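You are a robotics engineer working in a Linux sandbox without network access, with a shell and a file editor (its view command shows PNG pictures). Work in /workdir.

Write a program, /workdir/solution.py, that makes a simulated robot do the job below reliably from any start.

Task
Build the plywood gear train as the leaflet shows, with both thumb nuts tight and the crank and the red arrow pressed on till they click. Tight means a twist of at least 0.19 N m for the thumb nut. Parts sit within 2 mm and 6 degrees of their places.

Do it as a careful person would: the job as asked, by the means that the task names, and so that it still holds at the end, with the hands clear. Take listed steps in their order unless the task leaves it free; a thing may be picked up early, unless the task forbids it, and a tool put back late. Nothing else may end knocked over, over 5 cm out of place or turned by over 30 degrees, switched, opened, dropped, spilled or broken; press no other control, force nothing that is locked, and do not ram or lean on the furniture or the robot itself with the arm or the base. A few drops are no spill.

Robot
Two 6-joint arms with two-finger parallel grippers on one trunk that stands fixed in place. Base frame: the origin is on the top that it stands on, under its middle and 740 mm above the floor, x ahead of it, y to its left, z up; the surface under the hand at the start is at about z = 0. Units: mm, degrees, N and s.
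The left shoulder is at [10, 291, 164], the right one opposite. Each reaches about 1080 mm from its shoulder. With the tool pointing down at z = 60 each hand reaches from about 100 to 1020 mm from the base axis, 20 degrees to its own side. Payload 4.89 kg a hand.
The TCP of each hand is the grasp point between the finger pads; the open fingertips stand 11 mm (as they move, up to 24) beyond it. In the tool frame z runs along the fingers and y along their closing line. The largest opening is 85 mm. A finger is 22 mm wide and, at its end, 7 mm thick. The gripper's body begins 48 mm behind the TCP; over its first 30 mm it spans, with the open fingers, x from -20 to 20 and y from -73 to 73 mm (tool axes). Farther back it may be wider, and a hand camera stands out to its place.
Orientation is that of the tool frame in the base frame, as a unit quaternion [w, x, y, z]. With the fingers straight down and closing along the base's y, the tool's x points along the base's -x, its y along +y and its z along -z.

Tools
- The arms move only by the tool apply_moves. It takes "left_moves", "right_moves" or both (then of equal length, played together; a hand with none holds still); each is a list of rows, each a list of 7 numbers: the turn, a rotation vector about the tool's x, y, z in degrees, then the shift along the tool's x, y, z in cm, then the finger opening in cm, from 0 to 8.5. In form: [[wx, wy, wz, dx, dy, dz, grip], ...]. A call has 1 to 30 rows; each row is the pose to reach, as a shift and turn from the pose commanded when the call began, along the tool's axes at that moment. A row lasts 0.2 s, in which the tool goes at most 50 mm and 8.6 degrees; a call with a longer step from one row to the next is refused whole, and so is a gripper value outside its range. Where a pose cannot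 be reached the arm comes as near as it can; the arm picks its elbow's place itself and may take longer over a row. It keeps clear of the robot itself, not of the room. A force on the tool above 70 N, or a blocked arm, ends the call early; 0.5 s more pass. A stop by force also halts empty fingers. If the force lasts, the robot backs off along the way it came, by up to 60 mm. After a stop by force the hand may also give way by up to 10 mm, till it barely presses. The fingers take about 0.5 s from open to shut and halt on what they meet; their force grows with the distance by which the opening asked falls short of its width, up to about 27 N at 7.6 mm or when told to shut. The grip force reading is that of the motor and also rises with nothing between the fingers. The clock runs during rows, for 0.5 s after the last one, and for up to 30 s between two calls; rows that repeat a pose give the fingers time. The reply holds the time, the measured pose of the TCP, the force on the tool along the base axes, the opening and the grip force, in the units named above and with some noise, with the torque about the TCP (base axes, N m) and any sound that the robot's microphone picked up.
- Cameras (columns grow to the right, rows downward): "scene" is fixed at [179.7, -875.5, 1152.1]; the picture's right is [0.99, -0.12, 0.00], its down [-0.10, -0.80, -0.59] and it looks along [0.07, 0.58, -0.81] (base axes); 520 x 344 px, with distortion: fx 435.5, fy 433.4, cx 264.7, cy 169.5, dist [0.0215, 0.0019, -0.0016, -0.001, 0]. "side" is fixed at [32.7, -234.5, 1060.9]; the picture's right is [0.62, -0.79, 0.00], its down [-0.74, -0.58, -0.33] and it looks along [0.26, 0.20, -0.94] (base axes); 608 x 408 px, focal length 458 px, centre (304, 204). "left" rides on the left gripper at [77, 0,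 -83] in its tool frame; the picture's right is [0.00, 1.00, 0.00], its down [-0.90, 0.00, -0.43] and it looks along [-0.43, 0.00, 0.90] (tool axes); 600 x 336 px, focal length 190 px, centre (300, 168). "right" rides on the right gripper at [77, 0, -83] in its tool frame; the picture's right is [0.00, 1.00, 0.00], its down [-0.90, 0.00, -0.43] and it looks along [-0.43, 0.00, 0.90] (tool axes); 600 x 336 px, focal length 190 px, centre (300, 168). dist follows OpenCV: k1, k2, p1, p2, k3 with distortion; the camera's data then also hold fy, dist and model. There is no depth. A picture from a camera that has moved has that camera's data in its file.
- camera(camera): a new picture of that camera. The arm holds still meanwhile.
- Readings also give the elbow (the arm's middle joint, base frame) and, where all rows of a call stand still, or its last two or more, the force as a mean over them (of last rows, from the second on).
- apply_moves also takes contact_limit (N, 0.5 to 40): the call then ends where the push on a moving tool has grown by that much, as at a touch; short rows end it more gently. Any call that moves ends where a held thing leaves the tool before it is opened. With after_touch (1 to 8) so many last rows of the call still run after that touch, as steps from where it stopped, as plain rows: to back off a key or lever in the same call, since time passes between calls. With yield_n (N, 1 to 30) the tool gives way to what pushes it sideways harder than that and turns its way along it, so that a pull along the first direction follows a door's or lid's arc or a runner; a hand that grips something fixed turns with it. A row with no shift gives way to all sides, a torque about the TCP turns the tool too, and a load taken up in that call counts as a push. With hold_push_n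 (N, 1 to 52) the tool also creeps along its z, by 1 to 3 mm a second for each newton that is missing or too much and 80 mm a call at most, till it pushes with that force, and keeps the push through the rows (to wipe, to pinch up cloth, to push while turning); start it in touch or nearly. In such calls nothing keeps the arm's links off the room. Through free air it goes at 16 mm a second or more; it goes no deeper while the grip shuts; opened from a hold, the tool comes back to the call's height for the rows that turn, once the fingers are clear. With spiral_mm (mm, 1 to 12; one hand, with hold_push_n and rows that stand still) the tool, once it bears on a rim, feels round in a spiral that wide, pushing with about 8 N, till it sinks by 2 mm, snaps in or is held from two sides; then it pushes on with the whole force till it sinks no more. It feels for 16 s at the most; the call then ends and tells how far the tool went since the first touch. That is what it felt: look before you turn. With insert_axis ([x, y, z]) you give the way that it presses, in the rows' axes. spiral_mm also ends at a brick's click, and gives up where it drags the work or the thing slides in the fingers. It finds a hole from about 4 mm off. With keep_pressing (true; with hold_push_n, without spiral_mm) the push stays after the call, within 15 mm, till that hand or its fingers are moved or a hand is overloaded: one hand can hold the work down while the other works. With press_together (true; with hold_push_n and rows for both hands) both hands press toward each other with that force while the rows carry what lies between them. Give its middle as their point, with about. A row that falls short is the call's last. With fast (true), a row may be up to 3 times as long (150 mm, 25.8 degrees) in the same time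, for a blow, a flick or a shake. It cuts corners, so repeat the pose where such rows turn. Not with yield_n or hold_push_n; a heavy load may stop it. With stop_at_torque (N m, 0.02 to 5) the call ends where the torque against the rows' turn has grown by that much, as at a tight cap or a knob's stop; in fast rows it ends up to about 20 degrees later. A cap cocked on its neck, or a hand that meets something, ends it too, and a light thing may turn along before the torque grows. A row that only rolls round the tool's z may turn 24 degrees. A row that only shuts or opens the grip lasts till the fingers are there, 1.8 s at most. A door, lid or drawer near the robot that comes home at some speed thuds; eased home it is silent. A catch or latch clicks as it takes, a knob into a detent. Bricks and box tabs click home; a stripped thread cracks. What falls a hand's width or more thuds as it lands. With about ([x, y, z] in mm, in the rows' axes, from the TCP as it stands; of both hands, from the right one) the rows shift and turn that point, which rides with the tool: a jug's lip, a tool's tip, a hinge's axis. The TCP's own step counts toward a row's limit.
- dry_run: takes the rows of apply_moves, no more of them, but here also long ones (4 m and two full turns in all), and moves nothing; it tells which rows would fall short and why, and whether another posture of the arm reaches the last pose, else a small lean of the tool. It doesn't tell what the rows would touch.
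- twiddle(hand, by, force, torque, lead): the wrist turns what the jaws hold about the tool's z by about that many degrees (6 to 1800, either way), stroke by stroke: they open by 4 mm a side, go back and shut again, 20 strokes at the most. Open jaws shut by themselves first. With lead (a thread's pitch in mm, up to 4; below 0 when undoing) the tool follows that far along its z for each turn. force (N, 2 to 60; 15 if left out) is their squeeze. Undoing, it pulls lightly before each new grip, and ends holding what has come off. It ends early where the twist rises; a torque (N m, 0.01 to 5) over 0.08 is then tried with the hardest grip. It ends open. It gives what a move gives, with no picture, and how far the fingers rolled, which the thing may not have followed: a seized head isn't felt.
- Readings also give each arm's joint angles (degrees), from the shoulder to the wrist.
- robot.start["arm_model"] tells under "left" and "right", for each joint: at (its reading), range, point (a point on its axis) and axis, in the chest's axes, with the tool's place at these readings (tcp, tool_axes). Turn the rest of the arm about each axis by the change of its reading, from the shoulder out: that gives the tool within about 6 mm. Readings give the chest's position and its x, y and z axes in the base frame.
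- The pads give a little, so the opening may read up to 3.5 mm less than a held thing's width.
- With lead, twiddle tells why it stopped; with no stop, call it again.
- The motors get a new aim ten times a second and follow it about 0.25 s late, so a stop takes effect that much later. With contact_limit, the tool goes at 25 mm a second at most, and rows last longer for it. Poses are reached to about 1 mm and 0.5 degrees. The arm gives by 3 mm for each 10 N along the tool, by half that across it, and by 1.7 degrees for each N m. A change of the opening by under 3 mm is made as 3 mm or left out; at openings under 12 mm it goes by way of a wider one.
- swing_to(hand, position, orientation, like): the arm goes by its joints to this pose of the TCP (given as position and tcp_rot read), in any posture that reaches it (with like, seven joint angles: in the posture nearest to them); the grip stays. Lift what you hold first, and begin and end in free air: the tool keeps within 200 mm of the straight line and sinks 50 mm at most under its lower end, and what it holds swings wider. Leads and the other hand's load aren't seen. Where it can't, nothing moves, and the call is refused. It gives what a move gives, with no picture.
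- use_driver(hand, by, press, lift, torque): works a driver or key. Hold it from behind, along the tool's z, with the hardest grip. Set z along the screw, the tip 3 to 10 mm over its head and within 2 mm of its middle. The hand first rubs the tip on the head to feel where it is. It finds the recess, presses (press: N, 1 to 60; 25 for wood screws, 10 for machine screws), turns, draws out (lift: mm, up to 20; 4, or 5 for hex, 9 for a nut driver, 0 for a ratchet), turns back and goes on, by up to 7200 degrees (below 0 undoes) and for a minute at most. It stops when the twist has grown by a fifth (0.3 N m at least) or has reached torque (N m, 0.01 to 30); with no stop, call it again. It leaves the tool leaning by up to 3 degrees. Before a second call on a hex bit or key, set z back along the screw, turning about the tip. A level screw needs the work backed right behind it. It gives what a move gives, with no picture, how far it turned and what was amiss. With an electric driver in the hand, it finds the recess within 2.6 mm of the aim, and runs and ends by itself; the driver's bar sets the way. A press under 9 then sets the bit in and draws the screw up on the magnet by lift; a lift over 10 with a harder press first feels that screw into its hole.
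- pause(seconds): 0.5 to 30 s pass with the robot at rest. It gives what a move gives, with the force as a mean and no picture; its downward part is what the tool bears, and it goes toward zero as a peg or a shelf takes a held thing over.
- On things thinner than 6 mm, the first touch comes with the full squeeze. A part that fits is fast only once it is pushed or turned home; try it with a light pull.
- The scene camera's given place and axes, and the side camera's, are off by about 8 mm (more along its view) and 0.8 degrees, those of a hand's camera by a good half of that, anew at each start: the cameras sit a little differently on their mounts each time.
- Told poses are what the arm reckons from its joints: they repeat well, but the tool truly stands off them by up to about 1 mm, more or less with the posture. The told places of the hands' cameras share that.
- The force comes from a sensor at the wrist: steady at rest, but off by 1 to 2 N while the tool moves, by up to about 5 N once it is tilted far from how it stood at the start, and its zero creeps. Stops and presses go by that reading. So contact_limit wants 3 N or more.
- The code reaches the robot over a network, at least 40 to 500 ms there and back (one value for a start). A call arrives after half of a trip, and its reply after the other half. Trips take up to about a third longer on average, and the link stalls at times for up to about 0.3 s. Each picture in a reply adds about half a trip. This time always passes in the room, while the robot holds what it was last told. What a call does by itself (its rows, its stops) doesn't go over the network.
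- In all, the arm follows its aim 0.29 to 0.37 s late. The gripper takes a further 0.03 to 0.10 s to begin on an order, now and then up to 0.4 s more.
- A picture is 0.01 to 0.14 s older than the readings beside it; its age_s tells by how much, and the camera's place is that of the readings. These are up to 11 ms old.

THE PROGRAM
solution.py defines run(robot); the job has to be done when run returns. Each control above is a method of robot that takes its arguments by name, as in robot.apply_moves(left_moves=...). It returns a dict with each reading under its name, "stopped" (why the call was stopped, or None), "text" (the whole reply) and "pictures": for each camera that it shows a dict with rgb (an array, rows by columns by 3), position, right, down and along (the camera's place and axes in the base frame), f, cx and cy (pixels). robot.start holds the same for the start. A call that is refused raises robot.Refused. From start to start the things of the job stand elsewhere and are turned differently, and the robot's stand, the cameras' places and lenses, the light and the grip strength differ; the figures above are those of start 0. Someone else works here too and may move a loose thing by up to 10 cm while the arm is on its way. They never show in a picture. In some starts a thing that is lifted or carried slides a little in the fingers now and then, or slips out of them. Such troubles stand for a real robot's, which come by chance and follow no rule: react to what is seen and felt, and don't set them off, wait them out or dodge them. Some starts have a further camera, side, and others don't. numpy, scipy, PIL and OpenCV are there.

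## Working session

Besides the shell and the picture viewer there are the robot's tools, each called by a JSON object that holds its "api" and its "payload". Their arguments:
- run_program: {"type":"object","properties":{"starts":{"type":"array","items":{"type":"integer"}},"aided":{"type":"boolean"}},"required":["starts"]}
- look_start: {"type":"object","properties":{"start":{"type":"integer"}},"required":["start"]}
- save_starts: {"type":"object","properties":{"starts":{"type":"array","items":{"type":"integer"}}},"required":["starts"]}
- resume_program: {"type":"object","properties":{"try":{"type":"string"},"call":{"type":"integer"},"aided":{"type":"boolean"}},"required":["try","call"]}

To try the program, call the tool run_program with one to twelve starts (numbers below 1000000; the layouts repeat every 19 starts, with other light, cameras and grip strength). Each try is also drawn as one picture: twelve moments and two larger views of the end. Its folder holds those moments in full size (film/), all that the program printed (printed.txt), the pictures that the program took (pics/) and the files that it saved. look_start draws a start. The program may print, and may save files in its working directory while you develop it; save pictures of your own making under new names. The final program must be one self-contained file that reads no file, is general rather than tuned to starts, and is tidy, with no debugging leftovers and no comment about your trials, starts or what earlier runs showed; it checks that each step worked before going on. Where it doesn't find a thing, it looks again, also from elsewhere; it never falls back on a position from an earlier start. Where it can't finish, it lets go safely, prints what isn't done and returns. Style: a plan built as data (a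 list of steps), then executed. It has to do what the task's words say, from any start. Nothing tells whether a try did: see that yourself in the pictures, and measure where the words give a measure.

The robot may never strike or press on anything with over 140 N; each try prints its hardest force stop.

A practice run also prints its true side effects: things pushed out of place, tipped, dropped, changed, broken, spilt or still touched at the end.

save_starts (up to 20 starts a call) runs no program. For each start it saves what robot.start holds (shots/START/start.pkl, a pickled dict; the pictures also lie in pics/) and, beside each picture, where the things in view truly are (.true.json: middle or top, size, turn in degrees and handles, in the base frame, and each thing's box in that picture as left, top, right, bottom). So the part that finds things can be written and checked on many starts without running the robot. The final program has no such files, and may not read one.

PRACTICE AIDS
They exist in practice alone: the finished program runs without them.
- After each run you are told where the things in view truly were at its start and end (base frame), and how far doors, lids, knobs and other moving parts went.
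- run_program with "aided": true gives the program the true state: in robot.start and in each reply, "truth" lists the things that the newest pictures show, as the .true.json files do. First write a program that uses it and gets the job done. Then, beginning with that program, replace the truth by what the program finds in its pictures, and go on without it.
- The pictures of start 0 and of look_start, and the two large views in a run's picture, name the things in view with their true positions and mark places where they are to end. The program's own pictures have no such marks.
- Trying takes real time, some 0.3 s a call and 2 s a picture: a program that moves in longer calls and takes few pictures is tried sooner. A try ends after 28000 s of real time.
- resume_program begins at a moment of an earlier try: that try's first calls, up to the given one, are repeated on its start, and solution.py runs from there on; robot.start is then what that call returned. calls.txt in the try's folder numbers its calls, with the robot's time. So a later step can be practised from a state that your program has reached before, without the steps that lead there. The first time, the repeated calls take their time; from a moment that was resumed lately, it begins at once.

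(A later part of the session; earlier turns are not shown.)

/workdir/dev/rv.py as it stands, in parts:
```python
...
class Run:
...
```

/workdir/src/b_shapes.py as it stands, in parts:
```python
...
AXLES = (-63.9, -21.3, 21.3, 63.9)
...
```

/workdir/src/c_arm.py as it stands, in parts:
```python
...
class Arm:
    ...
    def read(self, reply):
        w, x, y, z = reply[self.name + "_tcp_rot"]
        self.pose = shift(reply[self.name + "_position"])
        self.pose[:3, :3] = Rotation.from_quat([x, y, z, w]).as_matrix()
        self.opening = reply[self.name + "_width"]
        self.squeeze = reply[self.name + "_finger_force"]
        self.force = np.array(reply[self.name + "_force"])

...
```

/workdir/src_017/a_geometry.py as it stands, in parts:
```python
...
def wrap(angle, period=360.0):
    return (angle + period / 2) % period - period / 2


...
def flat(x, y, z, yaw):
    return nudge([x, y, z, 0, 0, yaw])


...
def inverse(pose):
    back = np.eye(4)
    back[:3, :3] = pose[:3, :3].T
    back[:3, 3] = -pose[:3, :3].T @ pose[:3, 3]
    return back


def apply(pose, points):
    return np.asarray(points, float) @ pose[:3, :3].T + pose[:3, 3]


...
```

View /workdir/v/a.png

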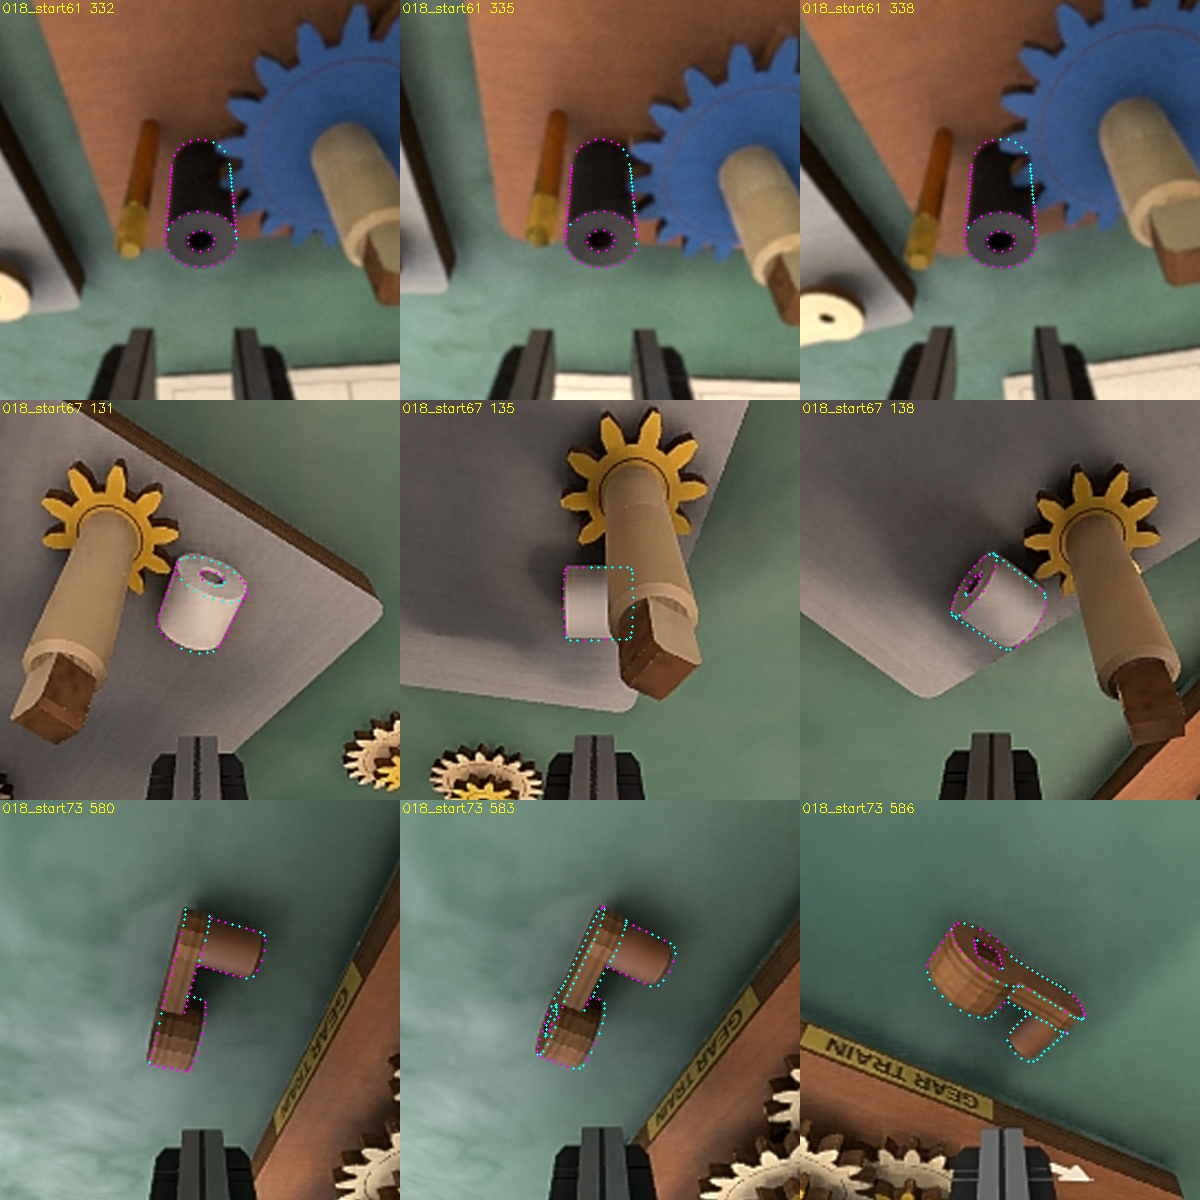

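```bash
cd /workdir && export OMP_NUM_THREADS=1 OPENBLAS_NUM_THREADS=1 && cat > dev/g1.py <<'E'
exec(open('/workdir/dev/rv.py').read())
for name in sys.argv[1:]:
    R=Run(name); print(name); last=None
    for n,m in R.meta.items():
        T=m['truth']; b=[t for t in T if 'base' in t['name']]
        if not b or not ({'line_up','slide_on','read_shaft'}&set(m['tag'])) or len(m['state']['fitted'])<2: continue
        P=flat(*b[0]['centre'][:2],0,b[0]['yaw']); row={}
        for t in T:
            l=apply(inverse(P),t['centre'])
            if t['name'] in('drive pinion','double gear','output gear') and abs(l[1])<6 and abs(l[0])<70: row[int(np.argmin(np.abs(np.array(AXLES)-l[0])))]='%4.0f'%wrap(t['yaw']-b[0]['yaw'],180)+('^' if t['foot_top_z'][0]>45 else ' ')
        s=' '.join(row.get(i,'     ') for i in range(4))
        if s!=last: print('  ',n,len(m['state']['fitted']),m['tag'][-1][:8],s)
        last=s
E
python dev/g1.py 018_start63 018_start75 018_start62 017_start72
```

```text
018_start63
   194 2 line_up    0^                  
   201 2 slide_on    0                   
   215 3 line_up    0     0^            
   223 3 slide_on    0     0             
   237 4 line_up    0     0     0^      
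   245 4 slide_on    0     0     0       
   268 5 line_up    0     0     0     0^
   278 5 slide_on  -65    35   -16     7 
   420 10 line_up  -65    34   -17     7 
   480 12 look_at  -65    34   -16     7 
   512 12 slide_on   89    47   -24    10 
018_start75
   140 2 line_up    0^                  
   147 2 slide_on    0                   
   186 3 line_up    0     0^            
   196 3 slide_on    0     0             
   211 4 line_up    0     0     0^      
   219 4 slide_on    0     0     0       
   291 5 line_up    0     0    -2     0^
   294 5 line_up    0     0    -2     1^
   301 5 slide_on  -45    27   -12     6 
   446 9 line_up  -48    26   -13     5 
   503 11 look_at  -48    27   -12     6 
   572 11 slide_on  -48    27   -12     5 
   603 12 slide_on  -90    47   -23    10 
018_start62
   168 2 line_up    1^                  
   177 2 slide_on    0                   
   216 3 line_up    0     0^            
   226 3 slide_on    0     0             
   240 4 line_up    0     0     0^      
   248 4 slide_on    0     0     1       
   272 5 line_up    0     0     1     0^
   280 5 slide_on    0     0     1     0 
   445 11 look_at    0     0     0    -1 
017_start72
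   189 2 line_up    0^                  
   196 2 slide_on    0                   
   210 3 line_up    0     0^            
   218 3 slide_on    0     0             
   232 4 line_up    0     0     0^      
   240 4 slide_on    0     0     0       
   263 5 line_up    0     0     0     0^
   271 5 slide_on    0     0     0     0 
   428 10 line_up    0     0     1     1 
   452 11 look_at    0     0     0     0 
   484 11 slide_on   18   -13    11    -8 
   495 12 look_at   18   -13    11    -7 
   523 12 slide_on    3    -4     6    -6 
```

```bash
cd /workdir && wc -l src/*.py && cat src/a_geometry.py src/b_shapes.py
```

```text
   163 src/a_geometry.py
   353 src/b_shapes.py
   174 src/c_arm.py
   230 src/d_vision.py
   183 src/d_vision2.py
   170 src/e_rig.py
   259 src/f_bench.py
   216 src/g_grasps.py
   343 src/h_skills.py
    39 src/i_plan.py
  2130 total
import contextlib
import functools
import itertools
import math
from dataclasses import dataclass

import cv2
import numpy as np
from scipy.spatial.transform import Rotation

# ----------------------------------------------------------------------------
# Geometry. Lengths are in mm, angles in degrees, poses are 4 x 4 matrices.
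# ----------------------------------------------------------------------------

X, Y, Z = np.eye(3)


def unit(v):
    v = np.asarray(v, float)
    return v / (np.linalg.norm(v, axis=-1, keepdims=True) + 1e-12)


def norm(v):
    return float(np.linalg.norm(v))


def wrap(angle, period=360.0):
    return (angle + period / 2) % period - period / 2


def heading(v):
    return math.degrees(math.atan2(v[1], v[0]))


def toward(angle):
    return np.array([math.cos(math.radians(angle)), math.sin(math.radians(angle)), 0.0])


def between(a, b):
    return math.degrees(math.acos(np.clip(unit(a) @ unit(b), -1, 1)))


def shift(*offset):
    pose = np.eye(4)
    pose[:3, 3] = np.ravel(offset)
    return pose


def turn(vector):
    """The pose turned by a rotation vector."""
    pose = np.eye(4)
    pose[:3, :3] = cv2.Rodrigues(np.radians(np.asarray(vector, float)))[0]
    return pose


def turn_of(pose):
    return Rotation.from_matrix(pose[:3, :3]).as_rotvec(degrees=True)


def about(point, vector):
    return shift(point) @ turn(vector) @ shift(-np.asarray(point))


def nudge(six):
    """A pose from three shifts and a rotation vector."""
    pose = turn(six[3:])
    pose[:3, 3] = six[:3]
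    return pose


def flat(x, y, z, yaw):
    return nudge([x, y, z, 0, 0, yaw])


def frame(x, y, z, origin):
    """The rigid pose nearest to these axes."""
    pose = shift(origin)
    left, _, right = np.linalg.svd(np.column_stack([x, y, z]))
    pose[:3, :3] = left @ right
    return pose


def rigid(pose):
    return frame(*pose[:3].T)


def inverse(pose):
    back = np.eye(4)
    back[:3, :3] = pose[:3, :3].T
    back[:3, 3] = -pose[:3, :3].T @ pose[:3, 3]
    return back


def apply(pose, points):
    return np.asarray(points, float) @ pose[:3, :3].T + pose[:3, 3]


def yaw_of(pose):
    return heading(pose[:3, 0])


def tilt_of(pose):
    return between(pose[:3, 2], Z)


def off_level(pose):
    """The tilt from upright or from upside down."""
    return abs(wrap(tilt_of(pose), 180))


def aligning(a, b):
    """The rotation vector of the shortest turn from direction a to direction b."""
    axis = np.cross(a, b)
    if norm(axis) < 1e-6:
        axis = np.cross(a, X if abs(a[0]) < 0.9 else Y)
    return unit(axis) * between(a, b)


@dataclass
class Solid:
    """A box, or a cylinder along z, given by its middle pose and its half sizes."""
    pose: np.ndarray
    half: np.ndarray
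    round: bool = False

    def moved(self, pose):
        return Solid(pose @ self.pose, self.half, self.round)

    def distance(self, points):
        x, y, z = (np.abs(points @ axis - self.pose[:3, 3] @ axis) for axis in self.pose[:3, :3].T)
        beyond = [np.sqrt(x * x + y * y) - self.half[0]] if self.round else [x - self.half[0], y - self.half[1]]
        beyond.append(z - self.half[2])
        outside = np.sqrt(sum(np.maximum(part, 0) ** 2 for part in beyond))
        return outside + np.minimum(functools.reduce(np.maximum, beyond), 0)

    def corners(self, grow):
        """Points whose hull is the solid, grown a little, in its own frame."""
        ring = [toward(a)[:2] for a in range(0, 360, 30)] if self.round else itertools.product((-1, 1), repeat=2)
        return np.array([(x, y, z) for x, y in ring for z in (-1, 1)]) * (self.half + grow)

    def hides(self, eye, points, grow):
        """Which points lie behind this solid, seen from the eye."""
        origin = (eye - self.pose[:3, 3]) @ self.pose[:3, :3]
        ray = (points - eye) @ self.pose[:3, :3] + 1e-9
        half = self.half + grow
        a, b = (-half - origin) / ray, (half - origin) / ray
        enter, leave = np.minimum(a, b).max(1), np.maximum(a, b).min(1)
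        if self.round:
            square = (ray[:, :2] ** 2).sum(1)
            middle = -(ray[:, :2] @ origin[:2]) / square
            chord = middle ** 2 - (origin[:2] @ origin[:2] - half[0] ** 2) / square
            reach = np.where(chord > 0, np.sqrt(np.abs(chord)), -1.0)
            enter, leave = np.maximum(enter, middle - reach), np.minimum(leave, middle + reach)
        return (enter < leave) & (enter < 1) & (leave > 0)


def box(x0, x1, y0, y1, z0, z1):
    low, high = np.array([x0, y0, z0], float), np.array([x1, y1, z1], float)
    return Solid(shift((low + high) / 2), np.abs(high - low) / 2)


def cylinder(radius, z0, z1, x=0.0, y=0.0):
    return Solid(shift(x, y, (z0 + z1) / 2), np.array([radius, radius, (z1 - z0) / 2], float), True)


# ----------------------------------------------------------------------------
# The kit. A part's frame lies on its underside, on its axis; the base's x runs
# away from the end that its white arrow points to.
# ----------------------------------------------------------------------------

PLATE_TOP = 20.0
WASHER_TOP = 21.8
BRIDGE_SEAT = 56.0
NUT_SEAT = 62.0
SHOULDER = 79.8
SQUARE_TOP = 90.8
BOARD_TOP = 16.0
CRADLE_TOP = 25.0
AXLES = (-63.9, -21.3, 21.3, 63.9)
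AXLE_TOPS = (46.0, 62.0, 62.0, 58.5)
POSTS = (-111.9, 111.9)
POST_TOP = 74.0
PAINTS = {      # log(red / green) and log(blue / green) of a pale and a deep shade, and the spread round them
    "red": ((0.62, -0.1), (1.3, -0.2), 0.22), "blue": ((-0.3, 0.3), (-0.6, 0.6), 0.2),
    "yellow": ((0.08, -0.7), (0.27, -1.3), 0.22), "brass": ((-0.03, -0.47), (0.22, -1.1), 0.23),
    "green": ((-0.38, -0.33), (-0.55, -0.5), 0.12), "brown": ((0.28, -0.25), (0.42, -0.48), 0.11),
    "wood": ((0.01, -0.15), (0.16, -0.32), 0.1), "black": ((-0.04, -0.02), (0.03, 0), 0.15),
    "white": ((0, 0), (0.05, -0.08), 0.1), "grey": ((0, 0), (0.01, -0.01), 0.09),
    "paper": ((0.02, -0.04), (0.2, -0.3), 0.14), "mat": ((-0.18, -0.08), (-0.31, -0.14), 0.09),
}


def circle(radius, x=0.0, y=0.0, corners=24):
    angle = np.arange(corners) * 2 * np.pi / corners
    return np.column_stack([x + radius * np.cos(angle), y + radius * np.sin(angle)])


def oblong(hx, hy, corner=0.0):
    return np.array([(sx * (hx - corner), sy * (hy - corner)) + corner * toward(start + a)[:2]
                     for sx, sy, start in ((1, 1, 0), (-1, 1, 90), (-1, -1, 180), (1, -1, 270))
                     for a in ((0, 30, 60, 90) if corner else (0,))])


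def cog(teeth, flank, phase):
    """A wheel's outline; the flank lists (radius, half width) from a tooth's root to its tip."""
    tooth = [(r, -w) for r, w in flank] + flank[::-1]
    return np.array([r * toward(phase + k * 360 / teeth + math.degrees(math.asin(w / r)))[:2]
                     for k in range(teeth) for r, w in tooth])


SMALL_WHEEL = cog(10, [(11.4, 2.2), (15.0, 2.2), (17.5, 0.65)], 0)
BIG_WHEEL = cog(18, [(23.3, 2.65), (27.0, 2.15), (29.45, 0.68)], 10)


def cosines(eyes, points, normals):
    """How squarely each eye looks at each point's face."""
    squares = (eyes ** 2).sum(1)[:, None] - 2 * eyes @ points.T + (points ** 2).sum(1)
    return (eyes @ normals.T - (points * normals).sum(1)) / np.sqrt(squares + 1e-6)


class Shape:
    """What a camera can see of a thing: sharp edges, round walls, painted spots, and its bulk."""

    def __init__(self, spacing=2.0):
        self.spacing = spacing
        self.edges = np.zeros((0, 13))
        self.walls = np.zeros((0, 5))
        self.spots = {}
        self.solids = []

    def line(self, a, b, face, other):
        """An edge, seen where one of the two faces that meet at it is."""
        a, b = np.asarray(a, float), np.asarray(b, float)
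        count = max(1, round(norm(b - a) / self.spacing))
        rows = [np.r_[a + (b - a) * (k + 0.5) / count, unit(b - a), face, other, norm(b - a) / count]
                for k in range(count)]
        self.edges = np.vstack([self.edges, rows])

    def rim(self, outline, z, face=Z, walled=False, closed=True):
        corners = np.column_stack([outline, np.full(len(outline), z)])
        for a, b in zip(corners, np.roll(corners, -1, 0) if closed else corners[1:]):
            self.line(a, b, face, np.cross(unit(b - a), Z) if walled else face)

    def wall(self, radius, z0, z1, x=0.0, y=0.0):
        """A round wall, whose outline depends on the eye."""
        count = max(2, round((z1 - z0) / self.spacing))
        rows = [(x, y, z0 + (z1 - z0) * (k + 0.5) / count, radius, (z1 - z0) / count) for k in range(count)]
        self.walls = np.vstack([self.walls, rows])

    def paint(self, colour, points, normals, area):
        rows = np.column_stack([points, np.broadcast_to(normals, np.shape(points)),
                                np.full(len(points), area / len(points))])
        self.spots[colour] = np.vstack([self.spots.get(colour, np.zeros((0, 7))), rows])

    def paint_ring(self, colour, inner, outer, z, face=Z, y=0.0):
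        k = np.arange(24)
        radius = np.sqrt(inner ** 2 + (outer ** 2 - inner ** 2) * (k + 0.5) / len(k))
        points = np.column_stack([radius * np.cos(2.4 * k), y + radius * np.sin(2.4 * k), np.full(len(k), z)])
        self.paint(colour, points, face, np.pi * (outer ** 2 - inner ** 2))

    def paint_wall(self, colour, radius, z0, z1, y=0.0):
        k = np.arange(24)
        normals = np.column_stack([np.cos(2.4 * k), np.sin(2.4 * k), np.zeros(len(k))])
        points = normals * radius + np.outer(z0 + (z1 - z0) * (k + 0.5) / len(k), Z) + y * Y
        self.paint(colour, points, normals, 2 * np.pi * radius * (z1 - z0))

    def paint_patch(self, colour, xs, ys, z, face=Z):
        points = [(x, y, z) for x in np.linspace(*xs) for y in np.linspace(*ys)]
        self.paint(colour, np.array(points), face, (xs[1] - xs[0]) * (ys[1] - ys[0]))

    def drum(self, colour, radius, height, hole):
        self.wall(radius, 0, height)
        self.paint_wall(colour, radius, 0, height)
        self.solids.append(cylinder(radius, 0, height))
        for z, face in ((0, -Z), (height, Z)):
            self.rim(circle(radius), z, face, walled=True)
            self.rim(hole, z, face)
            self.paint_ring(colour, norm(hole[0]), radius, z, face)

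    def wheel(self, colour, outline, z0, covered=3.5):
        radii = np.hypot(*outline.T)
        self.solids.append(cylinder(radii.max(), z0, z0 + 6))
        for z, face, inner in ((z0, -Z, 3.5), (z0 + 6, Z, covered)):
            self.rim(outline, z, face)
            self.paint_ring(colour, inner, radii.min() + 1.5, z, face)

    def shaft(self, shoulder, foot):
        top = shoulder + 11
        self.wall(7, foot, shoulder - 1.4)
        self.paint_wall("wood", 7, foot, shoulder)
        self.rim(circle(7, corners=16), shoulder - 1.4, walled=True)
        self.rim(oblong(3.1, 3.95), top)
        for sx, sy in itertools.product((-1, 1), repeat=2):
            self.line((4 * sx, 3.95 * sy, shoulder), (4 * sx, 3.95 * sy, top - 1), sx * X, sy * Y)
        self.solids += [cylinder(7, foot, shoulder - 1), box(-4, 4, -4, 4, shoulder - 1, top - 0.5)]

    def outline(self, eyes, step=1):
        """For each eye in the shape's frame: edge points, their directions and their seen lengths."""
        edges = self.edges[::step]
        points, along = (np.broadcast_to(edges[:, k:k + 3], (len(eyes), len(edges), 3)) for k in (0, 3))
        facing = np.maximum(*(cosines(eyes, edges[:, :3], edges[:, k:k + 3]) for k in (6, 9)))
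        parts = [(points, along, (facing > 0.12) * edges[:, 12] * step)]
        offset = eyes[:, None, :2] - self.walls[:, :2]
        radius, far = self.walls[:, 3], np.linalg.norm(offset, axis=2) + 1e-6
        for side in (-1, 1):
            angle = np.arctan2(offset[..., 1], offset[..., 0]) + side * np.arccos(np.minimum(1, radius / far))
            points = self.walls[:, :3] + radius[:, None] * np.stack([np.cos(angle), np.sin(angle), 0 * angle], 2)
            parts.append((points, np.broadcast_to(Z, points.shape), (far > 2 * radius) * self.walls[:, 4]))
        return [np.concatenate(column, 1) for column in zip(*parts)]

    def hull(self):
        """Points on the outside of the bulk."""
        points = []
        for solid in self.solids:
            hx, hy, hz = solid.half
            ring = circle(hx, corners=16) if solid.round else [
                (x, y) for x in np.linspace(-hx, hx, 2 + int(hx / 6)) for y in (-hy, hy)]
            levels = np.linspace(-hz, hz, 2 + int(hz / 8))
            points.append(apply(solid.pose, [(x, y, z) for x, y in ring for z in levels]))
        return np.vstack(points)


def ring_shape(colour, radius, height):
    shape = Shape()
    shape.drum(colour, radius, height, circle(3.55, corners=10))
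    return shape


def nut_shape():
    """A disc that stands on a collar."""
    shape = Shape()
    shape.wall(12.6, 3.2, 11.3)
    shape.paint_wall("brass", 12.6, 2.5, 12)
    collar = np.column_stack([circle(7.2, corners=24), np.zeros(24)])
    for (a, b), z in itertools.product(zip(collar, np.roll(collar, -1, 0)), (0, 2.7)):
        shape.line(a + z * Z, b + z * Z, unit(a + b), unit(a + b))
    for z, edge, face in ((0, 3.2, -Z), (12, 11.3, Z)):
        shape.rim(circle(12.6), edge, face, walled=True)
        shape.rim(circle(3.7, corners=10), z, face)
        shape.paint_ring("brass", 3.7, 12.6, z, face)
    shape.solids += [cylinder(12.6, 2.5, 12), cylinder(7.2, 0, 2.5)]
    return shape


def shaft_gear_shape(colour, outline, shoulder):
    shape = Shape(2.5)
    shape.wheel(colour, outline, 0, covered=7.5)
    shape.rim(circle(3.2, corners=10), 0, -Z)
    shape.shaft(shoulder, 6)
    return shape


def square_shape():
    """The end of a shaft, from its shoulder up."""
    shape = Shape(1.2)
    shape.shaft(0, -8)
    return shape


def double_gear_shape():
    shape = Shape(3.0)
    shape.wheel("wood", BIG_WHEEL, 0, covered=17)
    shape.wheel("yellow", SMALL_WHEEL, 9)
    shape.spots["yellow"] = shape.spots["yellow"][shape.spots["yellow"][:, 5] > 0]
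    shape.rim(circle(3.1, corners=10), 0, -Z)
    shape.rim(circle(3.1, corners=10), 15)
    return shape


def pointer_shape(colour, outline):
    """A hub with a square hole and a flat arm that points along -y."""
    shape = Shape()
    shape.drum(colour, 11, 12, oblong(4, 4))
    shape.edges = shape.edges[(shape.edges[:, 2] > 0) | (shape.edges[:, 1] > outline[0][1] + 0.5)]
    for z, face in ((0, -Z), (6, Z)):
        shape.rim(np.array(outline, float), z, face, walled=True, closed=False)
        shape.paint_patch(colour, (-3, 3, 2), (-27, -12, 5), z, face)
    return shape


def arrow_shape():
    shape = pointer_shape("red", [(-4, -10.2), (-4, -20), (-8, -20), (0, -33.2), (8, -20), (4, -20), (4, -10.2)])
    shape.solids += [box(-4, 4, -29, -10, 0, 6), box(-7, 7, -23, -20, 0, 6), box(-1, 1, -33, -29, 0, 6)]
    return shape


def crank_shape():
    shape = pointer_shape("brown", [(-6, -9.2), (-6, -24.6), (-7, -28), (-5, -33), (0, -35),
                                    (5, -33), (7, -28), (6, -24.6), (6, -9.2)])
    shape.wall(6, 6, 21, y=-28)
    shape.rim(circle(6, y=-28, corners=14), 21, walled=True)
    shape.paint_ring("brown", 0, 6, 22, y=-28)
    shape.paint_wall("brown", 6, 6, 22, y=-28)
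    shape.solids += [box(-6, 6, -34, -10, 0, 6), cylinder(6, 6, 21.5, y=-28)]
    return shape


def bridge_shape():
    shape = Shape(3.5)
    bosses = (POSTS[0], AXLES[0], AXLES[3], POSTS[1])
    side = [POSTS[0] * X + 14 * toward(a) for a in np.linspace(180, 308, 9)]
    for x in bosses[1:3]:
        side += [x * X + 14 * toward(a) for a in np.linspace(232, 308, 6)]
    side += [POSTS[1] * X + 14 * toward(a) for a in np.linspace(232, 360, 9)[:-1]]
    outline = np.vstack([side, -np.array(side)])[:, :2]
    for z, face in ((0, -Z), (6, Z)):
        shape.rim(outline, z, face)
        shape.paint_patch("wood", (-120, 120, 17), (-9, 9, 2), z, face)
        for x in AXLES + POSTS:
            shape.rim(circle(7.3 if x in bosses[1:3] else 3.2, x, corners=10), z, face)
    shape.solids += [box(-126, 126, -11, 11, 0, 6)] + [cylinder(14, 0, 6, x) for x in bosses]
    return shape


def base_shape():
    shape = Shape(4.0)
    shape.rim(oblong(133, 45, 8), PLATE_TOP)
    shape.solids.append(box(-133, 133, -45, 45, 0, PLATE_TOP))
    shape.paint_patch("brown", (-126, 126, 12), (-24, 38, 4), PLATE_TOP)
    shape.paint_patch("white", (-78, -46, 5), (-36, -34, 2), PLATE_TOP)
    shape.spacing = 2.5
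    shape.rim(np.array([(-85.3, -35), (-71.3, -41.5), (-71.3, -37.5), (-43.8, -37.5),
                        (-43.8, -32.5), (-71.3, -32.5), (-71.3, -28.5)]), PLATE_TOP)
    for x in AXLES:
        shape.rim(circle(6.95, x, corners=16), WASHER_TOP)
    shape.spacing = 4.0
    for x, top in zip(AXLES + POSTS, AXLE_TOPS + (POST_TOP, POST_TOP)):
        shape.wall(2.9, WASHER_TOP + 2, top - 2, x)
        shape.solids.append(cylinder(3, PLATE_TOP, top, x))
    return shape


def board_shape(hx, hy, cradle=False):
    shape = Shape(8.0)
    shape.rim(oblong(hx, hy, 6), BOARD_TOP)
    shape.paint_patch("grey", (8 - hx, hx - 8, 8), (8 - hy, hy - 8, 6), BOARD_TOP)
    shape.solids.append(box(-hx, hx, -hy, hy, 0, BOARD_TOP))
    if cradle:
        shape.solids += [box(x - 4, x + 4, 45, 79, BOARD_TOP, CRADLE_TOP + 4) for x in (-39, 39)]
    return shape


def leaflet_shape():
    """The sheet leans back along y from its lower edge, on a stand."""
    shape = Shape(10.0)
    lean = shift(0, 0, 5) @ turn([60.2, 0, 0])
    corners = apply(lean, [(-210, 0, 0), (210, 0, 0), (210, 297, 0), (-210, 297, 0)])
    for a, b in zip(corners, np.roll(corners, -1, 0)):
        shape.line(a, b, lean[:3, 2], lean[:3, 2])
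    spots = [(x, y, 0) for x in np.linspace(-200, 200, 12) for y in (8, 30, 100)]
    shape.paint("paper", apply(lean, spots), Z, 400 * 50)
    around = [(x, -10, 0) for x in np.linspace(-200, 200, 12)]
    around += [(x, y, 0) for x in (-250, -235, -220, 220, 235, 250) for y in (5, 15)]
    shape.paint("mat", np.array(around), Z, 400 * 50)
    shape.solids += [box(-210, 210, 0, 297, -4, 0).moved(lean), box(-150, 150, 70, 193, 0, 130)]
    return shape


@dataclass(eq=False)
class Kind:
    """A kind of thing: its shape, its symmetry and where the fingers take it."""
    name: str
    shape: Shape
    period: float = 360.0       # it looks the same after this turn about z; 0 if it is round
    reversible: bool = False    # it is the same upside down
    width: float = 0.0          # across the grip
    zone: tuple = (0.0, 0.0)    # the heights at which the pads may bear
    closings: tuple = tuple(range(0, 360, 15))
    yaws: tuple = ()            # of a thing that only ever stands upright, from and to

    def __post_init__(self):
        self.hull = self.shape.hull()
        self.height = self.hull[:, 2].max()
        self.middle = (self.hull.min(0) + self.hull.max(0)) / 2
        self.radius = np.linalg.norm(self.hull - self.middle, axis=1).max()
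        self.colour = next(colour for colour in PAINTS if colour in self.shape.spots)
        spots = self.shape.spots[self.colour]
        self.patch = spots[:, :3]
        self.patch_height = np.average(spots[:, 2], weights=spots[:, 6] * (0.3 + spots[:, 5]).clip(0))
        self.patch_size = 0.55 * math.sqrt(spots[:, 6] @ (0.15 + 0.85 * spots[:, 5]).clip(0))
        flips = [np.eye(4), about(self.height / 2 * Z, 180 * X)][:1 + self.reversible]
        self.twins = np.array([turn(spin * Z) @ flip for flip in flips for spin in np.arange(0, 360, self.period or 15)])


@dataclass(eq=False)
class Thing:
    """A thing on the table."""
    kind: Kind
    pose: np.ndarray

    @property
    def middle(self):
        return apply(self.pose, self.kind.middle)

    def solids(self):
        return [solid.moved(self.pose) for solid in self.kind.shape.solids]


BASE = Kind("base", base_shape(), yaws=(0, 360))
LEAFLET = Kind("leaflet", leaflet_shape(), yaws=(-115, -65))
GEAR_BOARD = Kind("gear board", board_shape(125, 90), 180, yaws=(0, 180))
BRIDGE_BOARD = Kind("bridge board", board_shape(135, 90, cradle=True), 180, yaws=(0, 180))
SHORT_SPACER = Kind("short spacer", ring_shape("green", 10, 9), 0, True, 20, (0, 9))
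TALL_SPACER = Kind("tall spacer", ring_shape("white", 10, 18), 0, True, 20, (0, 18))
SLEEVE = Kind("pillar sleeve", ring_shape("black", 9, 36), 0, True, 18, (0, 36))
NUT = Kind("thumb nut", nut_shape(), 0, False, 25.4, (3, 11.5))
PINION = Kind("drive pinion", shaft_gear_shape("yellow", SMALL_WHEEL, 58), 180, False, 14, (8, 56))
OUTPUT_GEAR = Kind("output gear", shaft_gear_shape("blue", BIG_WHEEL, 40), 180, False, 14, (8, 38))
DOUBLE_GEAR = Kind("double gear", double_gear_shape(), 180, False, 33.7, (9, 15), tuple(range(18, 360, 36)))
BRIDGE = Kind("bridge plate", bridge_shape(), 180, True, 22.2, (0, 6), (90, 270))
CRANK = Kind("crank", crank_shape(), 360, False, 22, (0, 12))
ARROW = Kind("arrow", arrow_shape(), 360, False, 22, (0, 12))
SQUARE = Kind("square", square_shape())
TOOTH = {PINION: 36, OUTPUT_GEAR: 20}       # the turn from tooth to tooth of the gears that end in a square
GEARS = (PINION, DOUBLE_GEAR, OUTPUT_GEAR)
RATIO = 18 / 10
```

```bash
cd /workdir && cat src/g_grasps.py
```

```text
# ----------------------------------------------------------------------------
# Choosing a grasp that serves both where a part lies and where it is to go.
# ----------------------------------------------------------------------------

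APPROACH = 90.0     # a hand stops this far before a part, to look
SPARE = 1.4         # the least room for the fingertips
GOOD_GRASP = 1.1    # a part with no grasp of this worth is first set down elsewhere
RELEASE = 10.0      # the fingers open by this much to let go
DROPS = (0.0, 3.0)  # how far above the table a part may be let go


@functools.cache
def grasps(kind):
    """Tool poses in the kind's frame in which the pads bear on it, how well they do, and a number
    that those of one direction share. They are sorted by that number, the best first."""
    tip, (low, high) = tip_reach(kind.width), kind.zone
    axis = np.outer(np.linspace(low, high, 60), Z)
    levels = [(low + high) / 2] if high - low < 20 else np.arange(low + 10, high - 5, 10)
    tools, worth, groups = [], [], []
    for pitch, level, depth, aside in itertools.product(range(-180, 180, 10), levels,
                                                        (1, 2, 3, 4.5, 6, 9, 13), range(-9, 10, 3)):
        tool = pointing_down(level * Z, 90, pitch) @ shift(aside, 0, depth - tip)
        x, _, z = apply(inverse(tool), axis).T
        bearing = ((np.abs(x) < 10.2) & (z < tip - 1.2) & (z > tip - 36)).mean() * (high - low)
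        if bearing > 2.5:
            tools.append(tool)
            worth.append(min(bearing, 22) / min(high - low, 22) + depth / 100 - abs(aside) / 40)
            groups.append(pitch)
    found = []
    for closing in kind.closings:
        turned = turn(closing * Z) @ np.array(tools)
        free = solid_gaps(placed(turned, hand_balls(kind.width + 4)), kind.shape.solids, table=False) > 0.9
        found.append((turned[free], np.array(worth)[free], np.array(groups)[free] + 360 * closing))
    tools, worth, groups = map(np.concatenate, zip(*found))
    order = np.lexsort((-worth, groups))
    return tools[order], worth[order], groups[order]


def settling_turns(kind, tilt):
    """Turns with that tilt from which the kind falls upright when it is let go."""
    volumes = [solid.half.prod() for solid in kind.shape.solids]
    hull = kind.hull - np.average([solid.pose[:3, 3] for solid in kind.shape.solids], 0, volumes)
    turns = []
    for way in range(0, 360 if tilt else 1, 45):
        heights = [-apply(turn(angle * toward(way)), hull)[:, 2].min() for angle in (tilt + 5, tilt + 6)]
        if not tilt or heights[1] > heights[0]:
            turns += [turn(yaw * Z) @ turn(tilt * toward(way)) for yaw in range(0, 360, 30 if tilt else 15)]
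    turns += [pose @ turn(180 * X) for pose in turns if kind.reversible]
    return np.reshape(turns, (-1, 4, 4))[:, :3, :3]


def lean_of(tools):
    return np.degrees(np.arccos(np.clip(-tools[..., 2, 2], -1, 1)))


def backed(tools, distance, upward=False):
    """The tool poses drawn back: straight up, or between that and their own axes."""
    tools = tools.copy()
    tools[..., :3, 3] += distance * (Z if upward else unit(Z - tools[..., :3, 2]))
    return tools


@dataclass
class Move:
    """A way to take a part and a pose to bring it to."""
    arm: Arm
    grasp: np.ndarray
    opening: float
    goal: np.ndarray
    worth: float
    direct: bool = False    # whether the goal is the part's seat


class Planner(Bench):
    """Works out how to take parts, and where to set them down between two grasps."""

    def __init__(self, robot):
        super().__init__(robot)
        self.daring = 0     # how much nearer than usual a hand may come to its own arm

    def room(self, arm, tools, shut, opening, solids, own=(), upward=False):
        """How much room the hand has on its way to each pose and as it shuts there; 0 if too little."""
        room = np.where(lean_of(tools) < 72, 6.0, 0)
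        stages = [(0, shut, solids)] + [(back, opening, [*solids, *own]) for back in (0, APPROACH, 6, 16, 30, 55)]
        for back, width, obstacles in stages:
            left = np.flatnonzero(room)
            if len(left):
                poses = backed(tools[left], back, upward)
                if width == opening and back in (0, APPROACH, 30):
                    gaps = self.gaps(arm, poses, width, obstacles, daring=self.daring * (back < APPROACH), parked=True)
                else:
                    gaps = solid_gaps(placed(poses, hand_balls(width)), obstacles)
                room[left] = np.where(gaps < SPARE, 0, np.minimum(room[left], gaps + 2.5 * (back == 0)))
        return room

    def picks(self, arm, part, opening):
        """Grasps by which the arm can take the part as it lies, and their worth."""
        grasp, worth, groups = grasps(part.kind)
        tools = part.pose @ grasp
        tips = tools[:, 2, 3] + tools[:, 2, 2] * tip_reach(part.kind.width)
        tips -= np.abs(tools[:, 2, :2]) @ (11, part.kind.width / 2 + 7)
        keep = np.flatnonzero((lean_of(tools) < 72) & (tips > self.floor_under(part) + SPARE))
        rank = np.arange(len(keep)) - np.searchsorted(groups[keep], groups[keep])
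        keep = keep[np.isin(rank, (0, 1, 3, 7))]
        for tool in self.failed:
            keep = keep[np.abs(tools[keep] - tool).max(1) @ (1, 1, 1, 0.01) > 0.35]
        solids = near(self.solids(part), part.middle, 450)
        room = self.room(arm, tools[keep], part.kind.width, opening, solids, part.solids(), self.on_base(part))
        keep, room = keep[room > 0], room[room > 0]
        return grasp[keep], worth[keep] - (lean_of(tools[keep]) / 60) ** 2 + room / 10

    def floor_under(self, part):
        return Search([], self.others(part)).floor(None, part.middle[None])[0]

    def best_pair(self, arm, part, opening, picks, goals, worth):
        """The best of the picks and goals that go together, given the worth of each pair; or None."""
        solids, best = self.solids(part), None
        order = np.argsort(-worth, axis=None)[:min(3000, np.isfinite(worth).sum())]
        for first in range(0, len(order), 300):
            i, j = np.unravel_index(order[first:first + 300], worth.shape)
            if best and worth[i[0], j[0]] + 0.6 < best.worth + 0.15:
                break
            room = self.room(arm, goals[j] @ picks[i], part.kind.width, part.kind.width + RELEASE, solids, upward=True)
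            total = np.where(room > 0, worth[i, j] + room / 10, -np.inf)
            k = total.argmax()
            if room[k] and (not best or total[k] > best.worth):
                best = Move(arm, picks[i[k]], opening, goals[j[k]], total[k])
        return best

    def direct_move(self, arm, part, seat):
        """The best way to bring the part to its seat in one grasp, or None."""
        goals = seat @ part.kind.twins
        for opening in (part.kind.width + 16, part.kind.width + 8):
            picks, worth = self.picks(arm, part, opening)
            if len(picks):
                tools = goals[None, :, :3, :3] @ picks[:, None, :3, :3]
                lean, askew = lean_of(tools), np.abs(tools[..., 1] @ seat[:3, 0])
                worth = np.where(lean < 46, worth[:, None] - (lean / 50) ** 2 - 0.4 * askew, -np.inf)
                move = self.best_pair(arm, part, opening, picks, goals, worth)
                if move:
                    move.direct = True
                    return move
        return None

    def free_spots(self, arm, part):
        """Level places with room for the part, the handiest first."""
        grid = np.dstack(np.meshgrid(np.arange(200.0, 480, 15), arm.side * np.arange(60.0, 520, 15), 0.0)).reshape(-1, 3)
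        search = Search([], self.others(part))
        reach = part.kind.radius
        floors = search.floor(part.kind, grid[:, None] + np.column_stack([circle(reach + 12), np.zeros(24)]))
        grid[:, 2] = floors[:, 0]
        standing = [solid for solid in self.solids(part) if solid.pose[2, 3] + solid.half[2] > BOARD_TOP + 0.1
                    or solid.half[0] < 100]
        room = np.min([solid.distance(grid + 8 * Z) for solid in standing], 0) - reach
        cost = np.linalg.norm((grid - arm.front - 30 * X)[:, :2], axis=1) / 10 - np.minimum(room, 60)
        cost[(np.ptp(floors, axis=1) > 0) | (room < 18)] = np.inf
        spots = []
        for k in np.argsort(cost)[:np.isfinite(cost).sum()]:
            if len(spots) < 5 and all(norm(grid[k] - spot) > 50 for spot in spots):
                spots.append(grid[k])
        return spots

    def setting_down(self, arm, part, turn_sets):
        """For each set of turns in order: the best way to set the part down in the open in one of them."""
        kind, search, spots = part.kind, Search([], self.others(part)), self.free_spots(arm, part)
        options = [(opening, *self.picks(arm, part, opening)) for opening in (kind.width + 16, kind.width + 8)]
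        for turns in turn_sets:
            for drop, (opening, picks, worth), spot in itertools.product(DROPS, options, spots if len(turns) else ()):
                tools = turns[None] @ picks[:, None, :3, :3]
                lean, rolled = lean_of(tools), np.abs(tools[..., 2, 1])
                pairs = np.where((lean < 66) & (rolled < 0.4), worth[:, None] - (lean / 60) ** 2, -np.inf)
                goals = shift(drop * Z) @ search.resting(kind, turns, kind.middle, spot[:2])
                move = self.best_pair(arm, part, opening, picks, goals, pairs)
                if move:
                    yield move
                    break

    def righting_move(self, arm, part):
        """A way to set the part down upright, or so nearly that it settles upright; or None."""
        return next(self.setting_down(arm, part, (settling_turns(part.kind, tilt) for tilt in (0, 15, 30, 45, 60, 68))), None)

    def clearing_move(self, arm, part):
        """A way to set the part down in the open, as it lies or on its side, so that it can be righted;
        else any way to set it down in the open; or None."""
        lying, first = part.pose, None
        stances = [lying[None], turn(90 * X) @ part.kind.twins][:1 + (not part.kind.period)]
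        turns = ((turn(yaw * Z) @ stance)[:, :3, :3] for stance in stances for yaw in range(0, 360, 30))
        for move in self.setting_down(arm, part, turns):
            part.pose, first = move.goal, first or move
            helps = self.righting_move(arm, part)
            part.pose = lying
            if helps:
                return move
        return first

    def best_move(self, part, seat):
        """The best way to bring the part to its seat, or else to a place from where it can be; or None."""
        arm = self.nearest_arm(part.middle)
        direct = self.direct_move(arm, part, seat) or self.direct_move(self.other(arm), part, seat)
        if direct and direct.worth > GOOD_GRASP:
            return direct
        interim = self.righting_move(arm, part) or self.righting_move(self.other(arm), part)
        if direct and not (interim and interim.worth > direct.worth):
            return direct
        return interim or self.clearing_move(arm, part)

    def choose_move(self, part, seat):
        """The best move. Only where there is none may the hand go closer to its own arm."""
        for daring in (0, 3, 6, 9, 12):
            self.daring = daring
            move = self.best_move(part, seat)
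            if move:
                return move
        raise Trouble(f"neither hand can take the {part.kind.name} where it lies")
```

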